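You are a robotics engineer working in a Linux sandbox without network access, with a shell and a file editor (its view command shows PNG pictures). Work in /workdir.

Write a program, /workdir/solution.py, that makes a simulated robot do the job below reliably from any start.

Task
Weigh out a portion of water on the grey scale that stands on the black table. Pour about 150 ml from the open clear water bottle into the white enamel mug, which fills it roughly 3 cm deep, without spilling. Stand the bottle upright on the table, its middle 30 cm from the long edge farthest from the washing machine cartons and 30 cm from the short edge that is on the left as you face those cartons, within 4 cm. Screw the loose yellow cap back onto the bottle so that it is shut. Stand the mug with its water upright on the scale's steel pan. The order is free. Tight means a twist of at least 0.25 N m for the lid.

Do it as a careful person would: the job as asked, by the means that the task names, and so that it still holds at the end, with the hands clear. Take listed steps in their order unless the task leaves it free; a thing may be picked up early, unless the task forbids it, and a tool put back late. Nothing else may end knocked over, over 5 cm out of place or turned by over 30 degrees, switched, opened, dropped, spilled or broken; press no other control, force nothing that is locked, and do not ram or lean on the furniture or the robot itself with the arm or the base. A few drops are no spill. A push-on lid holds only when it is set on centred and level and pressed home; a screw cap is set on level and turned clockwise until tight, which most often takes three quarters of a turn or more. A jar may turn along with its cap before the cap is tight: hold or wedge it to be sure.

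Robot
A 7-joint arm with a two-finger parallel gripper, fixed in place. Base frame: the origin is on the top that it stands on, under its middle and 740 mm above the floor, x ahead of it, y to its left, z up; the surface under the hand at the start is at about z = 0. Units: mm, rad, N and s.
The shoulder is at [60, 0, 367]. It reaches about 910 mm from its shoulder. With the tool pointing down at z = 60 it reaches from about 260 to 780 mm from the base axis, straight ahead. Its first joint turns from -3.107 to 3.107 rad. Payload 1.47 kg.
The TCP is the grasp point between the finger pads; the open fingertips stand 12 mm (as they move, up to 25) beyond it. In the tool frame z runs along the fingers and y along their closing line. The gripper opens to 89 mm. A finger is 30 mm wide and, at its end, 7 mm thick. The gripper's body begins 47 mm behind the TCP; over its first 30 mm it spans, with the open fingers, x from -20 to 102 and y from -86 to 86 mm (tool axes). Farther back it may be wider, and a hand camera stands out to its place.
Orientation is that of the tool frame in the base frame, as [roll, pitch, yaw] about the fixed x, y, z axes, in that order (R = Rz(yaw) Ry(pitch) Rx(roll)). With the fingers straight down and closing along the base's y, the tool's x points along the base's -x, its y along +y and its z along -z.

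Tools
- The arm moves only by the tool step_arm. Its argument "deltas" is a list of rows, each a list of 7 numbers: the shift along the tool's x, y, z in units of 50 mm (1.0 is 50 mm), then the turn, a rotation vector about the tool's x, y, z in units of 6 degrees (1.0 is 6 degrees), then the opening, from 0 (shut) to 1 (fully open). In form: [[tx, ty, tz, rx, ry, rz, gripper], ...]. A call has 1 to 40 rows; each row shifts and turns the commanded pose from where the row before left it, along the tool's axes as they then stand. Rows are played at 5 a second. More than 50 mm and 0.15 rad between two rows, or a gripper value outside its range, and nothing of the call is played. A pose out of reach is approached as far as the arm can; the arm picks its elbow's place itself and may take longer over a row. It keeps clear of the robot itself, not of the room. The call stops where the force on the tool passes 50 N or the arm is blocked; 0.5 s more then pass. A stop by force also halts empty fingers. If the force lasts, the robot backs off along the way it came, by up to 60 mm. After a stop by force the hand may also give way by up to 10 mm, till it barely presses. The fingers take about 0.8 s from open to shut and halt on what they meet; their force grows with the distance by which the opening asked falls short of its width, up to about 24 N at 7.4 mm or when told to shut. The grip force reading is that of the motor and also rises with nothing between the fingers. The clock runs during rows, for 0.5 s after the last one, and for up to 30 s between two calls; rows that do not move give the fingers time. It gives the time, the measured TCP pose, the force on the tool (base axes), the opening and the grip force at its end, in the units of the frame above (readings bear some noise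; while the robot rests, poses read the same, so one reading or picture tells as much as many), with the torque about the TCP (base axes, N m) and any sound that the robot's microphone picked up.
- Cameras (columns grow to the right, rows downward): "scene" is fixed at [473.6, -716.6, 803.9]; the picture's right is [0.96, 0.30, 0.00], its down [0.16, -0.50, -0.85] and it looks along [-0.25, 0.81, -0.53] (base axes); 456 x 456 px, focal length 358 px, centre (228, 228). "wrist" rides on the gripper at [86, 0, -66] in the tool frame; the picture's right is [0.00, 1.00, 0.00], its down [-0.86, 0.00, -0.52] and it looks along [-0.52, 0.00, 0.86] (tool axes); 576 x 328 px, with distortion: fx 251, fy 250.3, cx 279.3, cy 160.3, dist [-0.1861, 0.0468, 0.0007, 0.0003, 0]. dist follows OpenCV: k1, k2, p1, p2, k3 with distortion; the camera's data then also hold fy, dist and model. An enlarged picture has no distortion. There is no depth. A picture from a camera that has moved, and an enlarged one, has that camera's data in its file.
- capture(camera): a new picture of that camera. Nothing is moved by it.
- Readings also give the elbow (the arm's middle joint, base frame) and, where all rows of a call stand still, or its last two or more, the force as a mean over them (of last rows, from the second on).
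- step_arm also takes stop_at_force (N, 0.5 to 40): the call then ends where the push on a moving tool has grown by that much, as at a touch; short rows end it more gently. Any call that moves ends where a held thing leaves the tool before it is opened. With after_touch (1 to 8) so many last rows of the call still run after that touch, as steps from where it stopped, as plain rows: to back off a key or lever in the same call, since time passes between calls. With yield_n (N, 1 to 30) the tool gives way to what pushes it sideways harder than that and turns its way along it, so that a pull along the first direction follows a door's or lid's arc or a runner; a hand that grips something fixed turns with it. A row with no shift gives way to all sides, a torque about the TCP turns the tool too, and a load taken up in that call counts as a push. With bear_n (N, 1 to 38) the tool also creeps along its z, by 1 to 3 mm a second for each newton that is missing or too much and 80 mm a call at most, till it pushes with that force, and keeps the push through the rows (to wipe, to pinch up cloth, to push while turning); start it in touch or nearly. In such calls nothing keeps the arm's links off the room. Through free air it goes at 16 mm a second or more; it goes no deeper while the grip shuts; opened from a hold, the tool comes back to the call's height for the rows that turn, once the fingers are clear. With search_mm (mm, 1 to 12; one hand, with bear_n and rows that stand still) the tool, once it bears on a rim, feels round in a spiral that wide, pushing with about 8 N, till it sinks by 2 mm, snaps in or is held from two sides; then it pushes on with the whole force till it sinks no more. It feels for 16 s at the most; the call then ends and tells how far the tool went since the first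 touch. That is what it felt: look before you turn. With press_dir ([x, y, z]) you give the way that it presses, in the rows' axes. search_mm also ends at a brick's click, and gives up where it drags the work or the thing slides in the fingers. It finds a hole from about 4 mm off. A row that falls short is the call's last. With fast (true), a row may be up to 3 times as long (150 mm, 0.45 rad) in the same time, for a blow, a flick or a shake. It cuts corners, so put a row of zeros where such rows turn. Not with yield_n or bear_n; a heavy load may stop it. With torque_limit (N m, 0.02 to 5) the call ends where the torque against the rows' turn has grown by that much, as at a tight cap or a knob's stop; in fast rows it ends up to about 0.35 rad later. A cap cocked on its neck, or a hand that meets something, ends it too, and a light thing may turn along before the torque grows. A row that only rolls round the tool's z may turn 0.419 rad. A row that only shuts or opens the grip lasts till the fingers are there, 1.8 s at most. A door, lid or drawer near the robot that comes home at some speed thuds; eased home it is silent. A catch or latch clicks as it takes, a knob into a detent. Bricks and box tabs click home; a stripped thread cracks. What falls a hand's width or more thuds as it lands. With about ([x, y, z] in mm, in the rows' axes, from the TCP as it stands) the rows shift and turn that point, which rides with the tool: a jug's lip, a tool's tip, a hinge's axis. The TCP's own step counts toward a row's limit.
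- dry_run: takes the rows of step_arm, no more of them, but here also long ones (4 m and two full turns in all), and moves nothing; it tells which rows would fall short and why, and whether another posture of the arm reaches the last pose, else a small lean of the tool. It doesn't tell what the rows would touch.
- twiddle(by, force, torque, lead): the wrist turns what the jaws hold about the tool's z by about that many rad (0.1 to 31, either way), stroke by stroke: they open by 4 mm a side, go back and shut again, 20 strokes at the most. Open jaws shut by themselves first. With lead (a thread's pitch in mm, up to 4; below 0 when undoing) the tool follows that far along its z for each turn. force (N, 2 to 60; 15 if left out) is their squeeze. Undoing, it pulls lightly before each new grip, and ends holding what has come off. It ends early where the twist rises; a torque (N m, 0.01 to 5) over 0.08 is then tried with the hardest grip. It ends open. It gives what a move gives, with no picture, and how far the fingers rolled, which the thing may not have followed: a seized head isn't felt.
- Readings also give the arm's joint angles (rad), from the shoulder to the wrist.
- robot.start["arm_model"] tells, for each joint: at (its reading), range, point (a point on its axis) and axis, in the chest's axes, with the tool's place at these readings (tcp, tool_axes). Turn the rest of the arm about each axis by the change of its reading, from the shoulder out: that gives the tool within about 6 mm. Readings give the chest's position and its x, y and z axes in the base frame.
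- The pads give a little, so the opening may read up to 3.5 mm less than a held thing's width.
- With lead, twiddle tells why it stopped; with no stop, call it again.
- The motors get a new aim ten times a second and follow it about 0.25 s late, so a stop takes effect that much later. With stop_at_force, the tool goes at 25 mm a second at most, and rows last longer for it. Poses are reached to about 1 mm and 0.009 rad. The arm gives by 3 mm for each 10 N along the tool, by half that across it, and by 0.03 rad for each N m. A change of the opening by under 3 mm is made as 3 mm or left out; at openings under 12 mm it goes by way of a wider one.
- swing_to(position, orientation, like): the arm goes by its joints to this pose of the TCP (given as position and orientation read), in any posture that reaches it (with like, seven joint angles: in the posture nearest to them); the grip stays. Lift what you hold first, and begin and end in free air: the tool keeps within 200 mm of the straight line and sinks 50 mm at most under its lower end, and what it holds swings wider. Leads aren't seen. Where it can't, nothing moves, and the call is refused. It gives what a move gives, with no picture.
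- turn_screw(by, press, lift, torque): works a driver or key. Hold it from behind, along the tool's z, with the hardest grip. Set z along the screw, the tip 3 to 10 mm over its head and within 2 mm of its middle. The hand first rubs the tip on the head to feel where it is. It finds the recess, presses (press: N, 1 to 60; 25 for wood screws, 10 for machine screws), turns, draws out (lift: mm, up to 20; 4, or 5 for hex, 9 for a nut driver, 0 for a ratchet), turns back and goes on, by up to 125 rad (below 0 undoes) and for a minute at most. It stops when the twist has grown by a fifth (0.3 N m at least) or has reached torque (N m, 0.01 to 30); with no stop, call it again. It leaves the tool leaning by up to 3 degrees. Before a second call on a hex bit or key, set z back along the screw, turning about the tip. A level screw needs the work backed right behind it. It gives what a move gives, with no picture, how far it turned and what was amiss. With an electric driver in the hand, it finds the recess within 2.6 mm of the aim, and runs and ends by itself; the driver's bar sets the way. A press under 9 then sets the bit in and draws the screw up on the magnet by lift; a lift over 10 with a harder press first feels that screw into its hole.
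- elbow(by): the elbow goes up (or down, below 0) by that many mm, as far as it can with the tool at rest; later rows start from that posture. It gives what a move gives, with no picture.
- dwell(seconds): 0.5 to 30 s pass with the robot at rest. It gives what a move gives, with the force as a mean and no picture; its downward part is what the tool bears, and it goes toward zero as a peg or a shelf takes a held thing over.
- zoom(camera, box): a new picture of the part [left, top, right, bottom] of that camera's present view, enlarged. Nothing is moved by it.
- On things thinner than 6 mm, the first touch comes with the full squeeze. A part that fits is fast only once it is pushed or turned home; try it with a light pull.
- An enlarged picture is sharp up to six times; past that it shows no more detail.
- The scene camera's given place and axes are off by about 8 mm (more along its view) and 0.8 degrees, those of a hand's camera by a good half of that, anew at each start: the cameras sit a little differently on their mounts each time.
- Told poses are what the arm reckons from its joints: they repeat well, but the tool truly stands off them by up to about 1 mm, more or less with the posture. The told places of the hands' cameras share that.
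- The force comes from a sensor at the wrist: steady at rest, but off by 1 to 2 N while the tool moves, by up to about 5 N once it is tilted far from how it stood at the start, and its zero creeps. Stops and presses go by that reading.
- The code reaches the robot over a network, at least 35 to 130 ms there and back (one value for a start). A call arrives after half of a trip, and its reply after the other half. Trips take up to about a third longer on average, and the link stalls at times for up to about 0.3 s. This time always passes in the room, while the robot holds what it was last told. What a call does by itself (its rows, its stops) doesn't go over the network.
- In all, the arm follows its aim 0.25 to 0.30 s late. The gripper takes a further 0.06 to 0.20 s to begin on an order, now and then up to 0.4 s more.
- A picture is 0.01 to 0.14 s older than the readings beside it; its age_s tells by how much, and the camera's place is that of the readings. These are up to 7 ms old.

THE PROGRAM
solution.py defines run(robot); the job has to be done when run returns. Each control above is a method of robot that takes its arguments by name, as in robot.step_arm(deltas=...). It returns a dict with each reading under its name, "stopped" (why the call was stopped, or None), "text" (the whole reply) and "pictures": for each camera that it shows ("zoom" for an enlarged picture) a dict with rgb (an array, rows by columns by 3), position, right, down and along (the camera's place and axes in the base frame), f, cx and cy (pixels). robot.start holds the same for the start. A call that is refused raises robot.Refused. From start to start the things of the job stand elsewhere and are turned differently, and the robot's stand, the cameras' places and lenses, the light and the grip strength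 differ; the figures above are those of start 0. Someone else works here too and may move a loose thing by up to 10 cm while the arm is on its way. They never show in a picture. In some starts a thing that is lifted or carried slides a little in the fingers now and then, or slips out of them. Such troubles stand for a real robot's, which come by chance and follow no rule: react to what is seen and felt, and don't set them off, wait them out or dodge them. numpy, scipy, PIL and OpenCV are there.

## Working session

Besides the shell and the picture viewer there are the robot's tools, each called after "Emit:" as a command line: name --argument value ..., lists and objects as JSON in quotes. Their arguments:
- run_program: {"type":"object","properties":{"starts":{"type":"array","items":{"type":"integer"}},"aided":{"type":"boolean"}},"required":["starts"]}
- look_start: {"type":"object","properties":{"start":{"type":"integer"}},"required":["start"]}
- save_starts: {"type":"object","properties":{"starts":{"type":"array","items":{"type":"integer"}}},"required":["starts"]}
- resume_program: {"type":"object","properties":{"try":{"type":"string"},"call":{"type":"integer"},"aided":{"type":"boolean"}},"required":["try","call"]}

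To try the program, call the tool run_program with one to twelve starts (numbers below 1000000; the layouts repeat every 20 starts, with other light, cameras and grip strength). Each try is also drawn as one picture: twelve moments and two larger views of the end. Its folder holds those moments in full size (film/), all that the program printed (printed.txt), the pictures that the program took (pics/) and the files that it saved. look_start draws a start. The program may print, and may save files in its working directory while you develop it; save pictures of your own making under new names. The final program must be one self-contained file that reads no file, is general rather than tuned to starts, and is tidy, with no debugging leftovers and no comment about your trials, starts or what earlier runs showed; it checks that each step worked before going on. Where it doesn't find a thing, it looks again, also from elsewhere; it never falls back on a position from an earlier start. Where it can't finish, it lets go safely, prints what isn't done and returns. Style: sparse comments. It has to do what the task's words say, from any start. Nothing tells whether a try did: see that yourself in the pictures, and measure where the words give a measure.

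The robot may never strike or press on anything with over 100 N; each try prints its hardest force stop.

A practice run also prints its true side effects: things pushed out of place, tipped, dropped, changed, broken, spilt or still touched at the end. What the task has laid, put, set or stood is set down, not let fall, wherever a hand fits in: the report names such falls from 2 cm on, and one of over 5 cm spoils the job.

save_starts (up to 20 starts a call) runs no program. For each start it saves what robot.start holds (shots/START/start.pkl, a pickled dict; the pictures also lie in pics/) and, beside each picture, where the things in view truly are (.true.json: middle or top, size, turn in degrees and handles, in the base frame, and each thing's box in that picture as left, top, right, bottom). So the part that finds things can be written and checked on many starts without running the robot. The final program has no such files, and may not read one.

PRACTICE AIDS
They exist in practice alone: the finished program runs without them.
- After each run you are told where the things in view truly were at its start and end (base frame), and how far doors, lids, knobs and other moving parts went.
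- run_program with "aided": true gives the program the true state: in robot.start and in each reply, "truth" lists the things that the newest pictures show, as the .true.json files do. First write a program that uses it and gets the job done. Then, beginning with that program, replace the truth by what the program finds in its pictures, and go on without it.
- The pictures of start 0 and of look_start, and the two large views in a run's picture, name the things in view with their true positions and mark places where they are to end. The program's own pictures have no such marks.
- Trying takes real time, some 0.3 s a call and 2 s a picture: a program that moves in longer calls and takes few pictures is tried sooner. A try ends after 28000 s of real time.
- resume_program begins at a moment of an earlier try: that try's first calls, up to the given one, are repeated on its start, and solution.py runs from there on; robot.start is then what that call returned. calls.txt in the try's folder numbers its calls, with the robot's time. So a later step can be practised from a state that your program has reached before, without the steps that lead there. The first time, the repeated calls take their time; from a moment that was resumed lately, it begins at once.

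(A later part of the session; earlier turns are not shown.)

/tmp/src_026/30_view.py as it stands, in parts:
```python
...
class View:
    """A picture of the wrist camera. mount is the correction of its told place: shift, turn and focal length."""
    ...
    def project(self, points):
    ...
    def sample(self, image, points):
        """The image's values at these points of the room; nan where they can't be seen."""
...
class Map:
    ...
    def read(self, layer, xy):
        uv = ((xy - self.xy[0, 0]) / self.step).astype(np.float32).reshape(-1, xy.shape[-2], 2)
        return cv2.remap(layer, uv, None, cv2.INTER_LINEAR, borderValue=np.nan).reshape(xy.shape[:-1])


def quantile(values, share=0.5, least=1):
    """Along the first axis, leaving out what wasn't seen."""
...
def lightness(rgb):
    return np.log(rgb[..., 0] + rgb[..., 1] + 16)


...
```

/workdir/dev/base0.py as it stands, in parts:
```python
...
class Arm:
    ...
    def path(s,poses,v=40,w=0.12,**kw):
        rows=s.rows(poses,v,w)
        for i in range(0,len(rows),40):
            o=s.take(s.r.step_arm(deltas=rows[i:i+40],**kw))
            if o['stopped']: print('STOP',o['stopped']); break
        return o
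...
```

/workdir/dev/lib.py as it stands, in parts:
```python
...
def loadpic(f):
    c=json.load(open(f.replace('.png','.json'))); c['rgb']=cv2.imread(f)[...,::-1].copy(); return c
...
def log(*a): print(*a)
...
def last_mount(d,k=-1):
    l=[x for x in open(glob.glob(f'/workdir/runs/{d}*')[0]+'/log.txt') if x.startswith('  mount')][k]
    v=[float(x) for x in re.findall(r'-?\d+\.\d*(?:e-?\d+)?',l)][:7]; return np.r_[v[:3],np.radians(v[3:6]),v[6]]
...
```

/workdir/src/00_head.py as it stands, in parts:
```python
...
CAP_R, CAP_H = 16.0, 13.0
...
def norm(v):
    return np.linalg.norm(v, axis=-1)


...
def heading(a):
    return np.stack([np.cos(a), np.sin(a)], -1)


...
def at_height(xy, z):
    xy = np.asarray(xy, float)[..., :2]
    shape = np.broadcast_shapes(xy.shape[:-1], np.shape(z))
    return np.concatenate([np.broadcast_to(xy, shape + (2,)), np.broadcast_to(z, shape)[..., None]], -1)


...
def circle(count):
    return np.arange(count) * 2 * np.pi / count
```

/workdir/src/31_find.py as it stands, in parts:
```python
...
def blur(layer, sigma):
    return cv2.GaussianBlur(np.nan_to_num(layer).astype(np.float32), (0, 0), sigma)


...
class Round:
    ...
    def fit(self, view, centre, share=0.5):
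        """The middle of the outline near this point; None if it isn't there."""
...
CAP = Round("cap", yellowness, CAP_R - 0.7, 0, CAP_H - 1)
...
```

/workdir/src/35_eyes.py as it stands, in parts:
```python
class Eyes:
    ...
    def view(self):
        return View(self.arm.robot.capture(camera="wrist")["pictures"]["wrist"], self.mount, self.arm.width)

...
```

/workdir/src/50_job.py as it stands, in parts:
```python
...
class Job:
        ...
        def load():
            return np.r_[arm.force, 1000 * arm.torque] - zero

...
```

```bash
cd /workdir && cat src/30_view.py src/31_find.py src/35_eyes.py
```

```text
# ---------------------------------------------------------------- pictures

CAMERA = np.array([86.4, 0.0, -66.0])
CAMERA_AXES = np.array([[0, -0.8562, -0.5167], [1, 0, 0], [0, -0.5167, 0.8562]])


class View:
    """A picture of the wrist camera. mount is the correction of its told place: shift, turn and focal length."""

    def __init__(self, picture, mount, width=FULL_OPEN):
        self.rgb = np.asarray(picture["rgb"], np.float32)
        self.told = np.array(picture["position"], float)
        self.told_axes = Rotation.from_matrix(np.array([picture[k] for k in ("right", "down", "along")]).T).as_matrix()
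        self.focal = np.array([picture["f"], picture.get("fy") or picture["f"]], float)
        self.centre = np.array([picture["cx"], picture["cy"]], float)
        self.dist = np.zeros(5) if picture.get("dist") is None else np.array(picture["dist"], float)
        self.mount = mount
        self.width = width

    @property
    def position(self):
        return self.told + self.told_axes @ self.mount[:3]

    @property
    def axes(self):
        return self.told_axes @ rot(self.mount[3:6])

    def project(self, points):
        d = (points - self.position) @ self.axes
        depth = np.where(d[..., 2] > 0.3 * norm(d), d[..., 2], np.nan)
        x, y = d[..., 0] / depth, d[..., 1] / depth
        k1, k2, p1, p2, k3 = self.dist
        r2 = x * x + y * y
        k = 1 + r2 * (k1 + r2 * (k2 + r2 * k3))
        bent = np.stack([x * k + 2 * p1 * x * y + p2 * (r2 + 2 * x * x), y * k + p1 * (r2 + 2 * y * y) + 2 * p2 * x * y], -1)
        return bent * self.focal * (1 + self.mount[6]) + self.centre

    def hidden(self, points):
        """Which points lie behind the hand."""
        d = (points - self.position) @ self.axes @ CAMERA_AXES.T
        eye = CAMERA + CAMERA_AXES @ self.mount[:3]
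        slack = 3 if self.mount.any() else 9
        tip = 25 - 13 * (self.width / FULL_OPEN) ** 2.5 + slack
        hidden = np.zeros(points.shape[:-1], bool)
        for x in (15 + slack, 5, -5, -15 - slack):
            t = (x - eye[0]) / np.minimum(d[..., 0], -1e-6)
            y, z = np.abs(eye[1] + t * d[..., 1]) - self.width / 2, eye[2] + t * d[..., 2]
            hidden |= (t < 1) & (z < tip) & ((y > -slack) | (z < slack - 44)) & (y < 8 + slack + 0.45 * (tip - z))
        return hidden

    def sample(self, image, points):
        """The image's values at these points of the room; nan where they can't be seen."""
        uv = self.project(points)
        seen = np.all((uv >= 1) & (uv <= np.array(image.shape[1::-1]) - 2), -1) & ~self.hidden(points)
        uv = np.where(seen[..., None], uv, 0).astype(np.float32).reshape(-1, points.shape[-2], 2)
        values = cv2.remap(image, uv, None, cv2.INTER_LINEAR).reshape(seen.shape + image.shape[2:])
        values[~seen] = np.nan
        return values


class Map:
    """A level grid of points."""

    def __init__(self, centre, half, step):
        self.step = step
        ticks = np.arange(-round(half / step), round(half / step) + 1) * step
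        self.xy = np.asarray(centre, float)[:2] + np.stack(np.meshgrid(ticks, ticks), -1)

    def layers(self, views, channel, z):
        points = at_height(self.xy, z)
        return np.array([view.sample(channel(view.rgb), points) for view in views])

    def read(self, layer, xy):
        uv = ((xy - self.xy[0, 0]) / self.step).astype(np.float32).reshape(-1, xy.shape[-2], 2)
        return cv2.remap(layer, uv, None, cv2.INTER_LINEAR, borderValue=np.nan).reshape(xy.shape[:-1])


def quantile(values, share=0.5, least=1):
    """Along the first axis, leaving out what wasn't seen."""
    values = np.sort(values, 0)
    count = np.isfinite(values).sum(0)
    place = np.maximum(count - 1, 0) * share
    low, high = (np.take_along_axis(values, k.astype(int)[None], 0)[0] for k in (np.floor(place), np.ceil(place)))
    return np.where(count >= least, low + (high - low) * (place % 1), np.nan).astype(np.float32)


def lightness(rgb):
    return np.log(rgb[..., 0] + rgb[..., 1] + 16)


def yellowness(rgb):
    r, g, b = np.moveaxis(rgb, -1, 0)
    return 3 * (np.minimum(r, 1.3 * g) - b) / (r + b + 24)


# ---------------------------------------------------------------- finding things

def greenness(rgb):
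    r, g, b = np.moveaxis(rgb, -1, 0)
    return np.maximum(g - np.maximum(r, b) - 20, 0) / 60


def table_tone(rgb):
    return lightness(rgb) - 2 * np.log((rgb[..., 2] + 8) / (rgb[..., 1] + 8))


def whiteness(rgb):
    return 1.3 * np.log(rgb[..., :2].min(-1) + 80)


def blur(layer, sigma):
    return cv2.GaussianBlur(np.nan_to_num(layer).astype(np.float32), (0, 0), sigma)


def directions(layers):
    slope = np.stack(np.gradient(layers, axis=(2, 1)), -1)
    return slope / (norm(slope)[..., None] + 0.12)


def correlate(field, kernel):
    return cv2.filter2D(np.float32(field), -1, np.float32(kernel), borderType=cv2.BORDER_CONSTANT)


def slopes(area, views, channel, z):
    """The direction in which the channel rises, as far as the views agree on it at that height."""
    slope = directions(area.layers(views, channel, z))
    return blur(np.nansum(slope, 0) / (np.isfinite(slope).sum(0) + 0.7), 1.0)


def edge(a, b):
    """Points from a to b, with the normal that points to the left."""
    a, b = np.array(a, float), np.array(b, float)
    points = np.linspace(a, b, int(norm(b - a) / 4))
    return np.hstack([points, np.tile(unit([a[1] - b[1], b[0] - a[0]]), (len(points), 1))])


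def match(area, parts, yaws, allowed=True):
    """The pose (x, y, yaw) at which outlines agree best with their fields of slopes, and the agreement."""
    best = -np.inf, None
    for yaw in yaws:
        R, total = rot_z(yaw)[:2, :2], 0
        for field, outline in parts:
            cell = np.round(outline[:, :2] @ R.T / area.step).astype(int)
            reach = np.abs(cell).max()
            kernel = np.zeros((2 * reach + 1, 2 * reach + 1, field.shape[2]), np.float32)
            weight = outline[:, 2:] @ R.T if field.shape[2] == 2 else outline[:, 2:]
            np.add.at(kernel, (cell[:, 1] + reach, cell[:, 0] + reach), weight)
            total = total + sum(correlate(field[..., k], kernel[..., k]) for k in range(field.shape[2]))
        total = np.where(allowed, total, -np.inf)
        if total.max() > best[0]:
            best = total.max(), np.r_[area.xy.reshape(-1, 2)[total.argmax()], yaw]
    return best[1], best[0] / sum(len(outline) for _, outline in parts)


def to_base(pose, xy):
    return pose[:2] + np.asarray(xy, float) @ rot_z(pose[2])[:2, :2].T


def to_local(pose, xy):
    return (np.asarray(xy, float)[..., :2] - pose[:2]) @ rot_z(pose[2])[:2, :2]


def on_table(table, xy, inset=0.0):
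    return np.all(np.abs(to_local(table, xy)) < TABLE / 2 - inset, -1)


def find_table(views):
    """The table's pose: its y points away from the cartons, so its x points to the left as one faces them."""
    area = Map((150, 0), 1350, 7)
    x, y = TABLE / 2
    corners = [(x, y), (x, -y), (-x, -y), (-x, y)]
    outline = np.vstack([edge(corners[k - 1], corners[k]) for k in range(4)])
    table, _ = match(area, [(slopes(area, views, table_tone, 0), outline)], np.radians(np.arange(0, 180, 1.5)), norm(area.xy) < 750)
    area = Map(table, 760, 3)
    table, score = match(area, [(slopes(area, views, table_tone, 0), outline)], table[2] + np.radians(np.arange(-1.6, 1.7, 0.2)),
                         norm(area.xy - table[:2]) < 30)
    brown = []
    for side in (-1, 1):
        points = at_height(to_base(table, np.stack(grid(np.arange(-600, 601, 30), side * np.arange(850, 1051, 50)), -1)), 0)
        seen = quantile(np.array([view.sample(yellowness(view.rgb), points) for view in views]))
        brown.append(np.sum(seen > 0.3) / (np.isfinite(seen).sum() + 10))
    if score < 0.08 or abs(brown[0] - brown[1]) < 0.25:
        return None
    return table + [0, 0, np.pi * (brown[1] > brown[0])]


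def find_scale(views, table):
    """The pose of the pan's middle; its y points toward the display."""
    pan = np.vstack([edge((157, -110), (157, 110)), edge((150, 120), (-150, 120)), edge((-157, 110), (-157, -110))])
    apron = np.vstack([edge((-157, -120), (-157, -198)), edge((-155, -200), (155, -200)), edge((157, -198), (157, -120))])
    text = np.stack([np.linspace(-30, 30, 15), np.full(15, DISPLAY_Y), np.full(15, 10)], -1)
    scale = np.r_[table[:2], 0]
    for half, step, yaws in ((800, 7, np.arange(0, 360, 3)), (300, 3, np.arange(-3, 3.1, 0.75))):
        area = Map(scale, half, step)
        green = blur(np.minimum(quantile(area.layers(views, greenness, DISPLAY_Z), 1), 1), 20 / step)
        parts = [(slopes(area, views, lightness, PAN_Z), pan), (slopes(area, views, lightness, 48), apron),
                 (green[..., None], text)]
        scale, score = match(area, parts, scale[2] + np.radians(yaws), on_table(table, area.xy))
    return scale if score > 0.12 else None


def find_clutter(views, table, known):
    """Prisms over the coloured things on the table that are no part of the job."""
    area = Map(table, 740, 5)
    warm = quantile(area.layers(views, yellowness, 45)) > 0.2
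    warm &= on_table(table, area.xy, 15) & np.all([norm(area.xy - xy) > 75 for xy in known], 0)
    warm = cv2.morphologyEx(np.uint8(warm), cv2.MORPH_OPEN, np.ones((3, 3)))
    count, labels = cv2.connectedComponents(cv2.dilate(warm, np.ones((9, 9))))
    shapes = []
    for k in range(1, count):
        if warm[labels == k].sum() > 40:
            centre, size, angle = cv2.minAreaRect(np.float32(area.xy[labels == k]))
            shapes.append(prism(centre, 0, 125, np.array(size) / 2, 12, np.radians(angle)))
    return shapes


class Round:
    """A kind of round thing. Going outward, its channel falls at its radius and may rise at another.
    That outline lies from low to high above what it stands on, and a neck may stand up inside it."""

    def __init__(self, name, channel, radius, low, high, rise=None, neck=0.0):
        self.name, self.channel, self.radius, self.low, self.high = name, channel, radius, low, high
        self.rise, self.neck = rise, neck
        self.z = (low + high) / 2

    def candidates(self, views, area, allowed, base=0.0, slack=0.0):
        """Likely places with their scores, best first."""
        eye = views[0].position - at_height(area.xy.mean((0, 1)), base + self.z)
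        stretch = eye[:2] / max(eye[2], 60) * (self.high - self.low) / 2 * (len(views) == 1)
        offset = Map((0, 0), self.radius + 8 + norm(stretch), area.step).xy
        offset = offset - np.clip(offset @ stretch / (stretch @ stretch + 1e-6), -1, 1)[..., None] * stretch
        r = norm(offset) + 1e-6
        band = np.exp(-((r - self.radius) / area.step / 1.2) ** 2)
        weight = band / band.sum()
        if self.rise:
            band = np.exp(-((r - self.rise) / area.step) ** 2)
            weight = 0.6 * weight - 0.4 * band / band.sum()
        inward = -offset / r[..., None]
        sectors = [(weight * np.maximum(inward @ way, 0) ** 4)[..., None] * inward * 16 / 3 for way in heading(circle(6))]
        reach = np.ones((2 * round(slack / area.step) + 1,) * 2)
        total, count = 0, 0
        for view in views:
            slope = directions(area.layers([view], self.channel, base + self.z))[0]
            seen = correlate(np.isfinite(slope[..., 0]), np.abs(weight))
            slope = np.nan_to_num(slope)
            parts = [correlate(slope[..., 0], k[..., 0]) + correlate(slope[..., 1], k[..., 1]) for k in sectors]
            score = np.sort(parts, 0)[:4].mean(0)
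            total, count = total + cv2.dilate(score, reach) + 0.1 * score, count + seen ** 3
        score = np.where(allowed, total / (count + 0.4), 0)
        found = []
        while len(found) < 4 and score.max() > 0.06:
            xy = area.xy.reshape(-1, 2)[score.argmax()]
            around = at_height(xy + (self.radius + 8) * heading(circle(24)), base + self.z)
            if not quantile(np.ravel([view.sample(yellowness(view.rgb), around) for view in views])) > 0.35:
                found.append((xy, score.max()))
            score[norm(area.xy - xy) < 45] = 0
        return found

    def fit(self, view, centre, share=0.5):
        """The middle of the outline near this point; None if it isn't there."""
        image = cv2.GaussianBlur(self.channel(view.rgb), (0, 0), 1.0)
        radius, eye = self.radius, view.position - centre
        pixel = norm(eye) / view.focal[0]
        ways = heading(circle(90))
        if self.neck:
            sight = radius * ways[:, None] + np.linspace(0, self.neck / eye[2], 8)[:, None] * (eye[:2] - radius * ways)[:, None]
            ways = ways[norm(sight).min(1) > radius - 2]
        out = at_height(ways, 0)
        for span, gate in ((5.0, 1.2), (2.5, 0.6), (1.5, 0.45)):
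            span, gate = span + pixel, gate * max(1, self.radius / 25) + 0.2 * pixel
            near = np.sum(out * (view.position - centre - radius * out), 1) > 0
            rim = centre + np.where(near, -1, 1)[:, None] * (self.high - self.low) / 2 * UP
            steps = np.arange(-span, span + 0.01, 0.1) + radius
            profile = view.sample(image, rim[:, None] + out[:, None] * steps[:, None])
            if self.channel is yellowness and not self.rise:
                profile = np.maximum.accumulate(profile[:, ::-1], 1)[:, ::-1]
            fall = np.nan_to_num(profile[:, :-8] - profile[:, 8:], nan=-1)
            edge_at = steps[4:-4][fall.argmax(1)]
            usable = (fall.max(1) > 0.04) & np.isfinite(profile).all(1)
            if usable.mean() < share:
                return None
            terms = np.c_[ways, np.ones(len(ways))][usable]
            solution = least_squares(lambda x: np.r_[terms @ x - edge_at[usable], 1.5 * (x[2] - self.radius)],
                                     [0, 0, radius], loss="cauchy", f_scale=gate / 2).x
            agreeing = np.sum(np.abs(terms @ solution - edge_at[usable]) < gate) / len(ways)
            centre, radius = centre + at_height(solution, 0), solution[2]
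        self.last = round(float(radius), 2), round(float(agreeing), 2), len(ways)  #dev
        return centre if agreeing >= share and abs(radius - self.radius) < 0.08 * self.radius + 0.5 * pixel else None

    def gone(self, view, xy, ground):
        """Whether the picture shows that the thing has left that place."""
        inner, outer = (view.sample(self.channel(view.rgb), at_height(xy + r * heading(circle(60)), ground + self.z))
                        for r in (self.radius - 1.5, self.radius + 3))
        log('  there', self.name, np.isfinite(inner).sum(), quantile(inner), quantile(inner - outer))  #dev
        if self.channel is yellowness:
            return bool(quantile(inner, least=10) < 0.25)
        return bool(quantile(inner - outer, least=10) < 0.06)


CAP = Round("cap", yellowness, CAP_R - 0.7, 0, CAP_H - 1)
RING = Round("bottle", yellowness, CAP_R - 0.2, RING_Z - 2, RING_Z + 2, rise=12, neck=BOTTLE_H - RING_Z)
CAPPED = Round("bottle", yellowness, CAP_R - 0.7, RING_Z - 2, SHUT_H - 1)
MUG = Round("mug", whiteness, MUG_R - 1.5, MUG_H - 1, MUG_H - 1)
MUG_ON_PAN = Round("mug", whiteness, MUG_R - 1.7, MUG_H - 1, MUG_H - 1, rise=MUG_R + 1)


def find_handle(view, xy, ground):
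    """The direction of the mug's handle: a bright bar with darker flanks."""
    angles = circle(120)
    along, across = heading(angles)[:, None, None], heading(angles + np.pi / 2)[:, None, None]
    places = xy + along * np.arange(50, 69, 3)[:, None] + across * np.array([0, 13, -13])[:, None, None]
    bar, left, right = np.moveaxis(view.sample(whiteness(view.rgb), at_height(places, ground + 68)), 1, 0)
    score = np.nan_to_num(bar - np.fmax(left, right)).mean(1)
    score = score + np.roll(score, 1) + np.roll(score, -1)
    return angles[score.argmax()] if score.max() > 0.3 else None


def find_lying_mug(views, xy):
    """The pose (x, y, yaw of its mouth) of a mug that lies on its side near that place, or None.
    It is white between its two flanks and from its bottom to its rim, and the rim is blue."""
    pose, radius, half = np.r_[xy, 0], MUG_R - 1.5, MUG_H / 2
    t = np.linspace(-1, 1, 6)[:, None]
    for step, count, turns, gap in ((5, 9, circle(30), 4), (1.5, 4, np.arange(-4, 5) / 20, 2.5),
                                    (0.5, 4, np.arange(-4, 5) / 80, 1.5)):
        ticks = step * np.arange(-count, count + 1)
        poses = pose + np.stack(grid(ticks, ticks, turns), -1)
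        centre, axis = at_height(poses, radius + 1)[:, None], at_height(heading(poses[:, 2]), 0)[:, None]
        sides, arches = 0, []
        for view in views:
            across = unit(np.cross(axis, view.position - centre))
            arch = radius * (np.cos(1.2 * t) * np.cross(across, axis) + np.sin(1.2 * t) * across)
            facing = np.sign(np.sum((view.position - centre) * axis, -1, keepdims=True) + half)
            inner, outer = (view.sample(blur(whiteness(view.rgb), 0.8), centre + np.hstack([
                28 * t * axis + (radius + d) * across, 28 * t * axis - (radius + d) * across,
                (half - 4 + d) * axis + arch, -(half + d) * axis + facing * arch])) for d in (-gap, gap))
            sides += np.nan_to_num(inner - outer).clip(-0.9, 0.9).reshape(len(poses), 4, -1).mean(2) / len(views)
            arches.append(centre + arch)
        score = (sides.mean(1) + sides.min(1)) / 2
        best = score.argmax()
        ends = np.outer([1, -1], np.arange(half - 8, half + 7))[..., None, None] * axis[best]
        mouth, bottom = sum(np.nan_to_num(view.sample(-yellowness(view.rgb), arch[best] + ends)).max(1).mean(1)
                            for view, arch in zip(views, arches))
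        pose = poses[best] + [0, 0, np.pi * (bottom > mouth)]
        log('lying', pose, sides[best], score[best], mouth, bottom)  #dev
    return pose if score[best] > 0.16 else None


class Eyes:
    """Takes pictures with the wrist camera, and learns from them how the camera really sits on the hand."""

    def __init__(self, arm):
        self.arm = arm
        self.mount = np.zeros(7)
        self.sightings = []
        self.stays = []

    def view(self):
        return View(self.arm.robot.capture(camera="wrist")["pictures"]["wrist"], self.mount, self.arm.width)

    def enlarged(self, view, points):
        uv = view.project(points)
        if not np.isfinite(uv).all():
            return view
        size = np.array(view.rgb.shape[1::-1])
        half = size / 2 * np.clip(np.max(np.ptp(uv, axis=0) / size), 1 / 6, 1)
        middle = np.clip((uv.min(0) + uv.max(0)) / 2, half, size - half)
        box = np.round(np.r_[middle - half, middle + half]).astype(int).tolist()
        return View(self.arm.robot.zoom(camera="wrist", box=box)["pictures"]["zoom"], self.mount, self.arm.width)

    def locate(self, kind, guess, ground=0.0, reach=130.0, view=None):
        """The place of that thing within reach of the guess, or None."""
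        view = view or self.view()
        area = Map(guess, reach + kind.radius + 12, 1.2)
        for xy, score in kind.candidates([view], area, norm(area.xy - guess) < reach, ground)[:2]:
            around = xy + (1.3 * kind.radius + 8) * heading(circle(8))
            near = self.enlarged(view, np.vstack([at_height(around, ground + z) for z in (kind.low, kind.high)]))
            centre = kind.fit(near, at_height(xy, ground + kind.z))
            log('locate', kind.name, guess.round(1), round(float(score), 2), centre, getattr(kind, 'last', None))  #dev
            if centre is not None:
                return self.sighted(kind, near, centre) if not ground else centre[:2]
        return None

    def sighted(self, kind, view, centre):
        """Adds a sighting to the thing's present stay, or begins a new stay if the thing has moved."""
        stay = max((k for k, (other, _) in enumerate(self.stays) if other is kind), default=None)
        if stay is None or norm(self.stays[stay][1] - centre[:2]) > (22 if len(self.sightings) < 12 else 5):
            stay = len(self.stays)
            self.stays.append((kind, centre[:2]))
        ray = (centre - view.position) @ view.axes
        self.sightings.append((view.told, view.told_axes, ray / ray[2] * [1 + self.mount[6], 1 + self.mount[6], 1], kind.z, stay))
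        self.calibrate()
        return self.stays[stay][1]

    def forget(self, kind):
        self.stays = [(None if other is kind else other, xy) for other, xy in self.stays]

    def calibrate(self):
        told, axes, rays, z, stay = (np.array(column) for column in zip(*self.sightings))
        error = 0.3 + (told[:, 2] - z) / 700

        def misses(x):
            eye = told + axes @ x[:3]
            way = turn(axes @ rot(x[3:6]), rays / [1 + x[6], 1 + x[6], 1])
            hit = eye + way * ((z - eye[:, 2]) / way[:, 2])[:, None]
            miss = (hit[:, :2] - x[7:].reshape(-1, 2)[stay]) / error[:, None]
            return np.r_[(miss / (1 + miss ** 2 / 4) ** 0.25).ravel(), x[:7] / [4, 4, 6, 0.008, 0.008, 0.008, 0.002]]
        x = least_squares(misses, np.r_[self.mount, np.ravel([xy for _, xy in self.stays])], x_scale="jac").x
        self.mount[:] = x[:7]
        self.stays = [(kind, xy) for (kind, _), xy in zip(self.stays, x[7:].reshape(-1, 2))]
        log('  mount', x[:3], np.degrees(x[3:6]), round(x[6], 4), 'miss', misses(x)[-9:-7] * error[-1], x[7:].reshape(-1, 2)[stay[-1]])  #dev

    def bottle_slide(self):
        """How far the upright bottle has slid down in the fingers, as its ring shows; None if that isn't seen."""
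        view = self.view()
        yaw, yellow = yaw_of(self.arm.R), np.minimum(yellowness(view.rgb), 0.7)
        ahead, up = grid(np.arange(-16, 16.1, 0.5), np.arange(-55, 8.1, 0.5))
        centres = self.arm.p + at_height(ahead[:, None] * heading(yaw), RING_Z - GRIP_Z + up)

        def shade(radius, angles, z):
            values = view.sample(yellow, centres[:, None] + at_height(radius * heading(yaw + np.pi + np.array(angles)), z))
            return np.nan_to_num(values).mean(1)
        front, sides = np.linspace(-1.1, 1.1, 11), [-1.3, -1.2, 1.2, 1.3]
        score = (shade(CAP_R, front, 0) + shade(CAP_R, front, -1.5) + shade(CAP_R - 1, sides, -0.5)
                 - shade(CAP_R, front, -3.5) - shade(CAP_R + 1.5, sides, -0.5))
        best = score.argmax()
        log('in hand', ahead[best], up[best], round(float(score[best]), 2), self.arm.width)  #dev
        return -up[best] if score[best] > 0.9 else None

    def display(self, scale):
        """The number that the scale shows, or None."""
        def face(x, z):
            x, z = np.broadcast_arrays(x, z)
            return at_height(to_base(scale, np.stack([x, np.full(x.shape, DISPLAY_Y)], -1)), DISPLAY_Z + z)
        view = self.view()
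        x, z = np.meshgrid(np.arange(-100, 100, 1.0), np.arange(55, -55, -1.0))
        lit = np.nan_to_num(view.sample(greenness(view.rgb), face(x, z))) > 0.6
        if lit.sum() < 50:
            return None
        x, z = np.median(x[lit]), np.median(z[lit])
        view = self.enlarged(view, face(x + np.array([-65, 65, 65, -65]), z + np.array([-28, -28, 28, 28])))
        text = view.sample(view.rgb, face(*np.meshgrid(x + np.arange(-62, 62, 0.4), z + np.arange(26, -26, -0.4))))
        keep('text', text)  #dev
        return read_number(np.nan_to_num(text))


def glyphs(rgb):
    """The signs of a line of lit text, from left to right, each on a grid of 8 by 12."""
    dark, bright = np.percentile(rgb[30:-30, 50:-50, 1], [45, 96])
    lit = np.clip((blur(rgb[..., 1], 0.8) - dark) / (bright - dark + 1), 0, 1)
    _, labels, boxes, _ = cv2.connectedComponentsWithStats(np.uint8(lit > 0.6), connectivity=4)
    found = []
    for left, top, width, height, _ in sorted(boxes[1:].tolist()):
        if not 40 < height < 72 or left == 0 or left + width == lit.shape[1]:
            continue
        for part in np.array_split(lit[top:top + height, left:left + width], max(1, round(width / height / 0.74)), 1):
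            found.append(cv2.resize(part, (8, 12), interpolation=cv2.INTER_AREA))
    return found


def read_number(rgb):
    """The number before the unit, or None."""
    shades = np.array([[" .+#".index(c) / 3 for c in row] for row in DIGITS])
    templates = np.array([shades[:, 9 * k:9 * k + 8] for k in range(10)])
    misses = [np.mean((templates - sign) ** 2, (1, 2)) for sign in glyphs(rgb)[:-1]]
    if not misses or any(miss.min() > 0.05 for miss in misses):
        return None
    return int("".join(str(miss.argmin()) for miss in misses))
```

```bash
cd /workdir && cat dev/x5.py dev/t20.py dev/lib.py dev/harness.py dev/ed.py dev/sm.sh dev/x3.py
```

```text
def real_job(robot):
    job=truth_job(robot)
    del job.see, job.gone, job.check_grip
    job.confirm(CAP,[job.room.place[CAP]],[])
    return job
def lay(job,rng):
    arm,room=job.arm,job.room
    job.find(MUG); xy=room.place[MUG]; arm.grip(FULL_OPEN); L=np.radians(62)
    yaw=room.handle+np.radians([55,-55,45,-45,20,-20,0]); low=at_height(xy-3*heading(yaw),60); R=hand(yaw,L); back=low-60*R[:,:,2]
    o=job.plan.starts(at_height(back,SAFE_Z),R,Space(room.shapes()),40,yaw=yaw,n=np.arange(7),back=back)
    up=at_height(low,170)
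    o=o.follow(pick(join(line(at_height(back,SAFE_Z),back,R,6),line(back,low,R,3),line(low,up,R,3),(np.repeat(up[:,None],9,1),hand(yaw[:,None],np.linspace(L,L-np.pi/2,9)))),o.n),Space(room.shapes(MUG)))
    c=job.go(o,'lay'); arm.move(c.back); arm.move_exactly(low[c.n],hand(c.yaw,L),30); job.take(MUG,82,14)
    arm.move(up[c.n]); arm.move(up[c.n],hand(c.yaw,L-np.pi/2)); p0,R0=arm.aim
    spots=Map(xy,160,40).xy.reshape(-1,2); r=norm(spots-SHOULDER)
    spots=spots[on_table(room.table,spots,100)&(r>240)&(r<680)&(distance(at_height(spots,5),room.shapes(MUG)+OWN_STAND)>75)]
    n,spin=grid(np.arange(len(spots)),np.radians(np.arange(-170,171,20))); k=rng.permutation(len(n))[:300]
    o=job.plan.here().times(p1=at_height(spots[n[k]],170),spin=spin[k]); o=o.add(p0=np.tile(p0,(len(o),1)),R0=np.tile(R0,(len(o),1,1)),detour=np.zeros(len(o),int))
    o=o.follow(arc(o.p0,o.p1,o.R0,o.spin,26),Space(room.shapes(MUG),FULL_OPEN,[(0,0,0,72)]))
    o=o.follow(line(o.p1,at_height(o.p1,45),rot_z(o.spin)@o.R0,5),Space(room.shapes(MUG)))
    c=o.take(0); job.carry(c); arm.move(at_height(c.p1,70))
    job.set_down(40,FULL_OPEN); job.rise(); arm.rest(3); log('mouth',np.degrees(wrap(yaw_of(arm.R))),wrap(yaw_of(arm.R)),c.p1)
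def tell(job,kind,tag):
    x=job.true(kind) or job.true(kind,'scene'); log('TRUE',tag,x and (x['centre'],x['tilt'],x['yaw']),round(job.arm.clock))
def snap(job): pass
def run(robot):
    job=real_job(robot); rng=np.random.default_rng(int(abs(job.arm.p[0])*1000))
    def attempt(f):
        log('DO',f.__name__,round(job.arm.clock))
        try: f()
        except Failed as t: log('TROUBLE', t); job.let_go()
    #attempt(lambda: lay(job,rng)); tell(job,MUG,'laid')
    #attempt(lambda: job.find(MUG)); tell(job,MUG,'after')
    attempt(job.turn_cap_over); tell(job,CAP,'cap1')
    attempt(job.set_cap_on)
    if job.upside_down:
        attempt(job.check); attempt(job.turn_cap_over); tell(job,CAP,'cap2'); attempt(job.set_cap_on)
exec(open('/workdir/dev/lib.py').read())
ims=[]
for d,xy in (('041_start17',(341,-165)),('041_start2',(422,-205)),('041_start7',(405,183)),('041_start9',(205,-280))):
    fs=sorted(glob.glob(f'/workdir/runs/{d}/pics/*_zoom.png'),key=lambda f:int(f.split('/')[-1].split('_')[0]))
    m=last_mount(d); up=[];fl=[]
    c0=np.array([float(x) for x in re.findall(r'-?\d+\.\d*',[l for l in open(f'/workdir/runs/{d}/log.txt') if l.startswith('locate cap')][3])[3:5]])
    for f in fs:
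        v=View(loadpic(f),m,60)
        for p,L in ((c0,up),(np.array(xy,float),fl)):
            uv=v.project(at_height(p,6))
            if np.isfinite(uv).all() and norm(uv-np.array(v.rgb.shape[1::-1])/2)<25:
                r=int(26*v.focal[0]/norm(v.position-at_height(p,6))); x,y=uv.astype(int); L.append(cv2.resize(v.rgb[max(y-r,0):y+r,max(x-r,0):x+r],(130,130)))
    print(d,len(up),len(fl)); z=[np.zeros((130,130,3))]*4
    ims+=(up+z)[:4]+(fl+z)[:4]
save('/tmp/m.png',tile(ims,8))
import glob, sys, time, json, pickle
for f in sorted(glob.glob('/workdir/src/*.py')): exec(compile(open(f).read(),f,'exec'))
np.set_printoptions(precision=2,suppress=True,linewidth=160)
def loadpic(f):
    c=json.load(open(f.replace('.png','.json'))); c['rgb']=cv2.imread(f)[...,::-1].copy(); return c
def save(f,im): cv2.imwrite(f,np.ascontiguousarray(np.clip(np.nan_to_num(im),0,255).astype(np.uint8)[...,::-1]))
def rundir(i): return f'/workdir/runs/{"021" if i<10 else "022"}_start{i}'
def survey_views(i,mount=None):
    mount=np.zeros(7) if mount is None else mount
    return [View(loadpic(f),mount) for f in sorted(glob.glob(rundir(i)+'/pics/*_wrist.png'))[1:]]
def tile(ims,cols):
    ims=[np.dstack([m]*3) if m.ndim==2 else m for m in ims]
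    H=max(m.shape[0] for m in ims); W=max(m.shape[1] for m in ims)
    ims=[np.pad(np.nan_to_num(m),((0,H-m.shape[0]+2),(0,W-m.shape[1]+2),(0,0))) for m in ims]
    while len(ims)%cols: ims.append(np.zeros_like(ims[0]))
    return np.vstack([np.hstack(ims[r:r+cols]) for r in range(0,len(ims),cols)])
def TR(i):
    T={}
    for c in ('scene','wrist'):
        for t in json.load(open(f'/workdir/shots/{i}/pics/000_{c}.true.json'))['things']: T[t['name']]=t
    return T
def START(i): return pickle.load(open(f'/workdir/shots/{i}/start.pkl','rb'))
class FakeArm:
    def __init__(s,i):
        st=START(i); s.kin=Kinematics(st['arm_model'],np.array(st['chest position'])); s.q=np.array([0,-0.6,0,2.07,0,0.96,0.])
def true_room(i):
    T=TR(i); tb,sc=pickle.load(open(f'/workdir/dev/tb/tb{i}.pkl','rb'))
    r=Room(tb,sc); m=T['enamel mug']; r.handle=np.radians(m['yaw'])
    r.place={RING:np.array(T['water bottle']['centre'][:2]),MUG:np.array(m['centre'][:2])-16*heading(r.handle),CAP:np.array(T['lid']['centre'][:2]) if 'lid' in T else to_base(tb,(240,-180))}
    r.clutter=[prism(to_base(tb,(-480,-110)),0,125,(100,200),12,tb[2])]
    return r
def log(*a): print(*a)
def keep(*a): pass
def run_views(d,mount,kind='wrist'): return [View(loadpic(f),mount) for f in sorted(glob.glob(f'/workdir/runs/{d}/pics/*_{kind}.png'))]
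import re
def last_mount(d,k=-1):
    l=[x for x in open(glob.glob(f'/workdir/runs/{d}*')[0]+'/log.txt') if x.startswith('  mount')][k]
    v=[float(x) for x in re.findall(r'-?\d+\.\d*(?:e-?\d+)?',l)][:7]; return np.r_[v[:3],np.radians(v[3:6]),v[6]]
def pic(d,n,w=88.8): return View(loadpic(glob.glob(f'/workdir/runs/{d}*/pics/{n:03d}_*.png')[0]),last_mount(d),w)
def posed(v):
    class A: pass
    a=A(); a.R=v.told_axes@CAMERA_AXES.T; a.p=v.told-a.R@CAMERA; a.width=v.width; return a


import pickle as _pk
_LOG = []
_ROBOT = [None]
np.set_printoptions(precision=2, suppress=True, linewidth=200)
def log(*a):
    with open('log.txt', 'a') as f:
        print(*a, file=f)
def keep(name, im):
    _LOG.append(name)
    cv2.imwrite(f'keep_{name}_{len(_LOG):02d}.png', np.nan_to_num(im).clip(0, 255).astype(np.uint8)[..., ::-1])
_run = run
def run(robot):
    import traceback
    if "STATE" in globals(): robot.start["arm_model"] = AM
    try:
        _run(robot)
    except Exception:
        log(traceback.format_exc()); print(traceback.format_exc()[-300:])
_KINDS = {k: globals()[k] for k in ('CAP', 'RING', 'CAPPED', 'MUG', 'MUG_ON_PAN')}
_NAME = {v: k for k, v in _KINDS.items()}
def snap(job):
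    if hasattr(job, 'true'): return
    if job.room is None: return
    r, e = job.room, job.eyes
    state = dict(job={k: v for k, v in vars(job).items() if k not in ('arm', 'eyes', 'room', 'plan', 'held')},
                 room={k: v for k, v in vars(r).items() if k != 'place'}, place={_NAME[k]: v for k, v in r.place.items()},
                 mount=e.mount, sightings=e.sightings, stays=[(_NAME.get(k), v) for k, v in e.stays], opening=job.arm.opening)
    _pk.dump(state, open(f'state_{job.arm.clock:07.1f}.pkl', 'wb'))
def restore(job):
    if 'STATE' not in globals(): return
    s = _pk.loads(STATE); vars(job).update(s['job'])
    job.room = Room(None, None); vars(job.room).update(s['room']); job.room.place = {_KINDS[k]: v for k, v in s['place'].items()}
    job.plan = Planner(job.arm, job.room); e = job.eyes
    e.mount[:] = s['mount']; e.sightings = s['sightings']; e.stays = [(_KINDS.get(k), v) for k, v in s['stays']]
    job.arm.opening = s['opening']
    if 'after_restore' in globals(): after_restore(job)
def sub(f,a,b,count=1):
    f='/workdir/src/'+f; s=open(f).read(); assert a in s,(f,a); open(f,'w').write(s.replace(a,b,count))
def between(f,a,b,new):
    f='/workdir/src/'+f; s=open(f).read(); i=s.index(a); j=s.index(b,i); open(f,'w').write(s[:i]+new+s[j:])
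H,K,A,V,F,E,P,J='00_head.py','10_kin.py','20_arm.py','30_view.py','31_find.py','35_eyes.py','40_plan.py','50_job.py'
#!/bin/bash
# sm.sh run [extra regex]: compact summary
for d in $(ls -d /workdir/runs/$1* | sort -t t -k3 -n); do echo "== $(basename $d)"; grep -E "^(TROUBLE|END|approach|peek failed|swing|Traceback|slid|twists|${2:-XXXX})" $d/log.txt | sed -e 's/array//g' -e 's/  */ /g' | cut -c1-${W:-150} | head -${N:-24}
echo "poured: $(grep '^poured' $d/log.txt | awk '{printf "%s/%s ", $2, $4}') taps $(grep -c '^tap' $d/log.txt) $(grep '^tap' $d/log.txt | tail -1)"; done


NAMES={'mug':'enamel mug','bottle':'water bottle','cap':'lid'}
def truth_job(robot):
    job=Job(robot); arm=job.arm
    T={x['name']:x for x in robot.start['truth']}
    def miss(r): return sum(norm(np.array(T[n]['centre'][:2])-r[2][k]) for k,n in enumerate(('enamel mug','water bottle')) if n in T)
    r=min(ROOMS,key=miss); room=job.room=Room(np.array(r[0]),np.array(r[1])); room.handle=r[3]
    room.place={k:np.array(x) for k,x in zip((MUG,RING,CAP),r[2])}
    room.clutter=[prism(to_base(room.table,(-480,-110)),0,125,(100,200),12,room.table[2])]
    job.plan=Planner(arm,room)
    def true(kind,cam='wrist'):
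        return {x['name']:x for x in robot.capture(camera=cam)['truth']}.get(NAMES[kind.name])
    def see(kind,guess=None,reach=0):
        t=true(kind)
        if t is None or t['tilt']>20: return None
        xy=np.array(t['centre'][:2])
        if kind is MUG: room.handle=np.radians(t['yaw']); xy=xy-16*heading(room.handle)
        d=norm(xy-room.place[kind]); room.place[kind]=xy; return d
    job.see=see; job.gone=lambda kind: False; job.true=true; job.check_grip=lambda: None
    return job
def run(robot):
    job=truth_job(robot); arm=job.arm; room=job.room
    def bottle():
        c=job.take_bottle(lambda: job.plan.bottle_grips(job.room.place[RING],CARRY_Z)); arm.rest(8); job.let_go()
    def mug():
        job.mug_to_scale()
    def cap():
        lean,offset=job.take_cap(); t0=arm.clock
        c=job.go(job.plan.views(RING,room.place[RING],[np.degrees(lean)],[30]),'x'); arm.rest(10)
        if arm.width<20: raise Failed('late %.0f'%(arm.clock-t0))
        job.let_go()
    for kind,f in ((MUG,mug),(RING,bottle),(CAP,cap),(CAP,cap),(MUG,mug)):
        try: job.see(kind); f()
        except Failed as t:
            arm.rest(2); x=job.true(kind) or job.true(kind,'scene')
            log('LOST',kind.name,str(t)[:40],arm.p,x and (x['centre'],x['tilt'],x['yaw']),round(arm.clock))
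            if not x or x['tilt']>20: return
            job.room.place[kind]=np.array(x['centre'][:2])
            job.let_go()
```

```bash
cd /workdir && ls runs | tail -50 | tr '\n' ' '; for d in runs/03[5-9]_* runs/04*; do [ -f $d/log.txt ] && { echo "== $d"; grep -E "^(TROUBLE|TRUE cap|DO (turn|set)|roll)" $d/log.txt | sed -e 's/array//g' -e 's/  */ /g' | cut -c1-110; }; done | head -150
```

```text
032_start20 032_start21 032_start22 032_start23 032_start24 032_start25 032_start26 032_start27 032_start28 032_start29 032_start30 032_start31 033_start32 033_start33 033_start34 033_start35 033_start36 033_start37 033_start38 033_start39 033_start40 033_start41 033_start43 033_start44 034_start0 034_start13 034_start14 034_start15 034_start17 034_start18 034_start19 034_start36 035_start19 036_start9 037_start0 037_start2 038_start0 038_start2 039_start0 039_start1 039_start3 040_start17 040_start5 040_start7 040_start8 040_start9 041_start17 041_start2 041_start7 041_start9 == runs/035_start19
== runs/036_start9
== runs/037_start0
TROUBLE the arm finds no posture to get at the cap
TRUE cap1 ([490.0, 120.0, 7.0], 0, 180.0) 29
== runs/037_start2
TROUBLE the arm finds no posture to get at the cap
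TRUE cap1 ([430.0, -210.0, 7.0], 0, -90.0) 28
== runs/038_start0
roll 31.2 [487.9 126.1 29.9]
roll 31.2 [487.6 126. 29.7]
TRUE cap1 ([493.0, 111.0, 7.0], 180, -159.0) 75
TROUBLE stopped in row 6: the held thing left the tool; the commanded pose is now the measured one
== runs/038_start2
roll 31.5 [ 421.7 -209.4 29.9]
roll 31.2 [ 421.6 -209.9 29.7]
TRUE cap1 ([438.0, -210.0, 7.0], 180, -91.0) 82
TROUBLE the arm finds no posture to lay
== runs/039_start0
== runs/039_start1
TROUBLE the arm finds no posture to get at the lying mug
== runs/039_start3
== runs/040_start17
DO turn_cap_over 263
TROUBLE the arm finds no posture to get at the cap
TRUE cap1 None 266
DO set_cap_on 266
TROUBLE the hand could not get at the bottle
== runs/040_start5
DO turn_cap_over 254
TROUBLE the arm finds no posture to get at the cap
TRUE cap1 ([240.0, -56.0, 7.0], 0, -45.0) 257
DO set_cap_on 257
== runs/040_start7
DO turn_cap_over 150
TROUBLE the arm finds no posture to get at the cap
TRUE cap1 ([452.0, 156.0, 7.0], 0, -45.0) 153
DO set_cap_on 153
== runs/040_start8
TROUBLE the arm finds no posture to lay
DO turn_cap_over 45
TROUBLE the arm finds no posture to get at the cap
TRUE cap1 ([430.0, 690.0, 7.0], 0, -90.0) 48
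DO set_cap_on 48
== runs/040_start9
DO turn_cap_over 262
TROUBLE the arm finds no posture to get at the cap
TRUE cap1 ([210.0, 30.0, 7.0], 0, 0.0) 265
DO set_cap_on 265
== runs/041_start17
DO turn_cap_over 31
roll 31.6 [ 346.1 -181.1 30.2]
roll 31.6 [ 345.3 -181.7 30. ]
TRUE cap1 ([341.0, -165.0, 7.0], 180, 14.0) 169
DO set_cap_on 169
TROUBLE the cap does not go onto the neck
DO turn_cap_over 518
roll 31.6 [ 345.6 -172.7 30.1]
roll 0.0 [ 345.8 -172.3 29.9]
TROUBLE the cap could not be turned over
TRUE cap2 ([347.0, -196.0, 7.0], 180, 65.0) 582
DO set_cap_on 582
TROUBLE the cap does not go onto the neck
== runs/041_start2
DO turn_cap_over 24
roll 31.2 [ 436.7 -214.3 31. ]
roll 31.2 [ 436.7 -214.2 29.6]
TRUE cap1 ([422.0, -205.0, 7.0], 180, -126.0) 95
DO set_cap_on 95
TROUBLE the cap does not go onto the neck
DO turn_cap_over 407
roll 30.9 [ 426.3 -205.1 30.2]
roll 31.2 [ 425.9 -205.4 30.5]
TRUE cap2 ([411.0, -207.0, 7.0], 0, -45.0) 480
DO set_cap_on 480
== runs/041_start7
DO turn_cap_over 28
roll 31.7 [399.9 145.2 30.1]
roll 0.0 [400.2 145. 30.4]
TROUBLE the cap could not be turned over
TRUE cap1 ([405.0, 183.0, 7.0], 180, 48.0) 134
DO set_cap_on 134
TROUBLE the cap does not go onto the neck
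DO turn_cap_over 471
roll 30.8 [411.7 188.4 29.7]
roll 0.0 [411.7 188.3 30. ]
TROUBLE the cap could not be turned over
TRUE cap2 ([450.0, 242.0, 7.0], 180, -103.0) 522
DO set_cap_on 522
TROUBLE the cap does not go onto the neck
== runs/041_start9
DO turn_cap_over 40
roll 31.2 [ 190.5 -312.9 29.2]
roll 0.0 [ 190.9 -312. 30.5]
TROUBLE the cap could not be turned over
TRUE cap1 ([205.0, -280.0, 7.0], 180, 83.0) 180
DO set_cap_on 180
TROUBLE stopped in row 11: the held thing left the tool; the commanded pose is now the measured one
```

```bash
cd /workdir && cat > dev/t21.py <<'EOF'
exec(open('/workdir/dev/lib.py').read())
import os
from multiprocessing import Pool
def one(d):
    try:
        L=[l for l in open(d+'/log.txt')]
        m=last_mount(os.path.basename(d))
    except Exception: return []
    ps=[]
    for l in L:
        if l.startswith('locate cap') and 'None' not in l:
            x=np.array([float(x) for x in re.findall(r'-?\d+\.\d*',l)[3:5]])
            if all(norm(x-p)>6 for p in ps): ps.append(x)
    fl=[np.array([float(x) for x in re.findall(r'-?\d+\.\d*',l)[:2]]) for l in L if l.startswith('TRUE cap') and ', 180,' in l]
    out=[]
    for f in sorted(glob.glob(d+'/pics/*_zoom.png'),key=lambda f:int(f.split('/')[-1].split('_')[0])):
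        v=View(loadpic(f),m,60)
        for p in ps:
            uv=v.project(at_height(p,6))
            if np.isfinite(uv).all() and norm(uv-np.array(v.rgb.shape[1::-1])/2)<40:
                c=CAP.fit(v,at_height(p,CAP.z))
                if c is None: continue
                flipped=any(norm(c[:2]-q)<6 for q in fl)
                out.append((f,m,c,flipped)); break
    return out
ds=[d for d in sorted(glob.glob('/workdir/runs/0*_start*')) if os.path.basename(d)[:3] in ('029','030','034','038','040','041')]
with Pool(6) as p: R=sum(p.map(one,ds),[])
pickle.dump(R,open('/workdir/dev/capviews.pkl','wb')); print(len(R),sum(r[3] for r in R))
EOF
python dev/t21.py
cat > dev/t22.py <<'EOF'
exec(open('/workdir/dev/lib.py').read())
R=pickle.load(open('/workdir/dev/capviews.pkl','rb'))
rs=np.arange(2,16.1,1)
rng=np.random.default_rng(0)
for lab in (True,False):
    S=[r for r in R if r[3]==lab]
    for k in rng.permutation(len(S))[:14]:
        f,m,c,_=S[k]; v=View(loadpic(f),m,60); e=v.position-c
        pr=v.sample(lightness(v.rgb),at_height(c[:2]+rs[:,None,None]*heading(circle(36)),13))
        print(lab,f[14:26],int(norm(e)),int(np.degrees(np.arctan2(norm(e[:2]),e[2]))),(100*(np.nanmean(pr,1)-np.nanmean(pr[:4]))).round().astype(int))
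EOF
python dev/t22.py
```

```text
255 32
True 041_start17/ 353 5 [   1    0    0   -1   -3   -5  -24  -32  -51 -111 -108  -38   -7   -5  -89]
True 041_start17/ 199 26 [  2   2  -4  -1  -4  -8 -11 -13 -18 -24 -26 -20 -14 -40 -99]
True 041_start7/p 320 2 [   1    1   -1   -2   -3   -4   -5  -19  -36  -74 -121  -55    6   19 -147]
True 041_start7/p 190 26 [ 11   6 -10  -7 -39 -44 -44 -40 -38 -37 -35  -9  13 -17 -61]
True 041_start17/ 338 15 [   1    0    0   -1   -1   -6   -9  -12  -14  -31  -47  -49  -38   -2 -114]
True 041_start17/ 198 26 [  3   2  -4  -1  -5  -8 -11 -15 -18 -23 -28 -24 -16 -39 -99]
True 041_start9/p 343 19 [  0   0   0   0  -1  -5  -5  -8 -27 -43 -48 -45  -2   3 -61]
True 041_start2/p 355 5 [   1    0    0   -1   -2   -3   -5   -8  -40  -41  -88 -104   -4   12 -138]
True 041_start7/p 347 6 [ -7  -3   3   8  12  15  16  17  -9 -26 -46 -52  45  65 -61]
True 041_start17/ 354 6 [  1   1   0  -2 -17 -26 -54 -82 -74 -55 -35 -23 -41 -44 -54]
True 041_start7/p 339 19 [  3   2   2  -7 -18 -27 -49 -50 -49 -49 -47 -26  -1  -5 -57]
True 041_start7/p 346 6 [   1    1    0   -2   -3   -4   -5  -15  -35  -64  -89  -81    2   18 -117]
True 041_start17/ 338 15 [   1    0    0   -1   -1   -6   -9  -11  -15  -33  -48  -52  -34   -3 -109]
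True 041_start9/p 352 5 [   1    1    0   -1   -2   -3   -5  -24  -34  -78 -109  -53  -20  -22 -111]
False 034_start13/ 350 6 [   0    0    0    0    0    0    0    0    0    1    2    2   -7  -69 -168]
False 040_start8/p 412 28 [  0   0   0   0  -1  -1  -2  -2  -3   2  12  20  28 -17 -74]
False 034_start17/ 353 33 [   0    0    0    0    0    0    0    0   -1   -3   -3   -3  -15  -94 -131]
False 029_start1/p 196 25 [   0    0    0    0    0    0    0    0    0    2    2    1  -11 -116 -153]
False 034_start36/ 333 3 [   0    0    0    0    0    0    0    0    0    0    2    2   -6  -64 -198]
False 034_start15/ 354 5 [   0    0    0    0    0    0    0    0    0    0    1    1   -7  -68 -176]
False 041_start7/p 334 4 [   0    0    0    0    0    0    0    0    0    2    0    1  -10  -85 -180]
False 034_start36/ 188 25 [  -1    1    0    0   -1   -1   -1   -1   -2  -12   -9  -13  -29 -113 -135]
False 029_start1/p 352 6 [   0    0    0    0    0    0    0    0    1    3    0    0   -8  -71 -160]
False 034_start0/p 355 34 [   0    0    0    0    0    0    0    0    0    1    1    1   -8  -88 -113]
False 041_start2/p 355 5 [   0    0    0    0   -1   -1   -1   -2   -3   -3   -1   -3  -11  -62 -192]
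False 034_start19/ 419 27 [   0    0    0    0    0    0    0    0    0    0    0    0   -3  -87 -135]
False 034_start19/ 203 26 [   0    0    0    0    0    0    0    0   -1   -1    0    1   -4  -95 -135]
False 030_start7/p 346 33 [   0    0    0    0    0    0    0    0    0   -1    0    0   -4  -78 -122]
```

```bash
cd /workdir && cat > dev/t22.py <<'EOF'
exec(open('/workdir/dev/lib.py').read())
R=pickle.load(open('/workdir/dev/capviews.pkl','rb'))
def groove(view, xy, ground):
    shade = view.sample(blur(lightness(view.rgb), 1), at_height(xy + np.arange(1, 15.1, 0.5)[:, None, None] * heading(circle(36)), ground + CAP_H))[:, 0]
    inner, outer = np.fmax.accumulate(shade), np.fmax.accumulate(shade[::-1])[::-1]
    return quantile(np.max(np.minimum(inner, outer) - shade, 0), 0.7)
out={True:[],False:[]}
for f,m,c,lab in R:
    v=View(loadpic(f),m,60); e=v.position-c
    out[lab].append((round(float(groove(v,c[:2],0)),2),f[14:].replace('/pics',''),int(norm(e)),int(np.degrees(np.arctan2(norm(e[:2]),e[2])))))
print(sorted(out[True])[:12]); print(sorted(out[False])[-14:]); print(np.percentile([o[0] for o in out[False]],[50,90]))
EOF
python dev/t22.py
```

```text
Traceback (most recent call last):
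  File "/workdir/dev/t22.py", line 10, in <module>
    out[lab].append((round(float(groove(v,c[:2],0)),2),f[14:].replace('/pics',''),int(norm(e)),int(np.degrees(np.arctan2(norm(e[:2]),e[2])))))
                                 ~~~~~~^^^^^^^^^^^
  File "/workdir/dev/t22.py", line 6, in groove
    return quantile(np.max(np.minimum(inner, outer) - shade, 0), 0.7)
  File "/workdir/src/30_view.py", line 82, in quantile
    values = np.sort(values, 0)
numpy.exceptions.AxisError: axis 0 is out of bounds for array of dimension 0
```

```bash
cd /workdir && sed -i 's/\[:, None, None\] \* heading(circle(36)), ground + CAP_H))\[:, 0\]/[:, None, None] * heading(circle(36)), ground + CAP_H))/' dev/t22.py && python dev/t22.py
```

```text
[(0.22, '041_start2/441_zoom.png', 174, 44), (0.37, '041_start9/194_zoom.png', 197, 26), (0.42, '041_start17/564_zoom.png', 199, 26), (0.5, '041_start17/166_zoom.png', 198, 26), (0.5, '041_start17/515_zoom.png', 173, 43), (0.59, '041_start7/544_zoom.png', 192, 26), (0.67, '041_start7/505_zoom.png', 167, 43), (0.8, '041_start2/109_zoom.png', 199, 26), (0.84, '041_start9/179_zoom.png', 343, 19), (1.18, '041_start2/105_zoom.png', 340, 15), (1.3, '041_start17/561_zoom.png', 338, 15), (1.31, '041_start7/541_zoom.png', 331, 14)]
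[(0.12, '040_start8/005_zoom.png', 352, 7), (0.13, '029_start5/094_zoom.png', 413, 27), (0.14, '034_start13/305_zoom.png', 334, 14), (0.14, '034_start15/375_zoom.png', 338, 15), (0.14, '034_start18/100_zoom.png', 336, 4), (0.14, '034_start36/306_zoom.png', 329, 14), (0.15, '034_start18/439_zoom.png', 192, 26), (0.16, '034_start18/093_zoom.png', 409, 27), (0.17, '034_start18/062_zoom.png', 347, 5), (0.17, '040_start5/252_zoom.png', 196, 26), (0.18, '029_start5/366_zoom.png', 182, 35), (0.19, '034_start15/378_zoom.png', 198, 26), (0.19, '034_start36/309_zoom.png', 188, 25), (0.2, '034_start13/308_zoom.png', 193, 25)]
[0.05 0.1 ]
```

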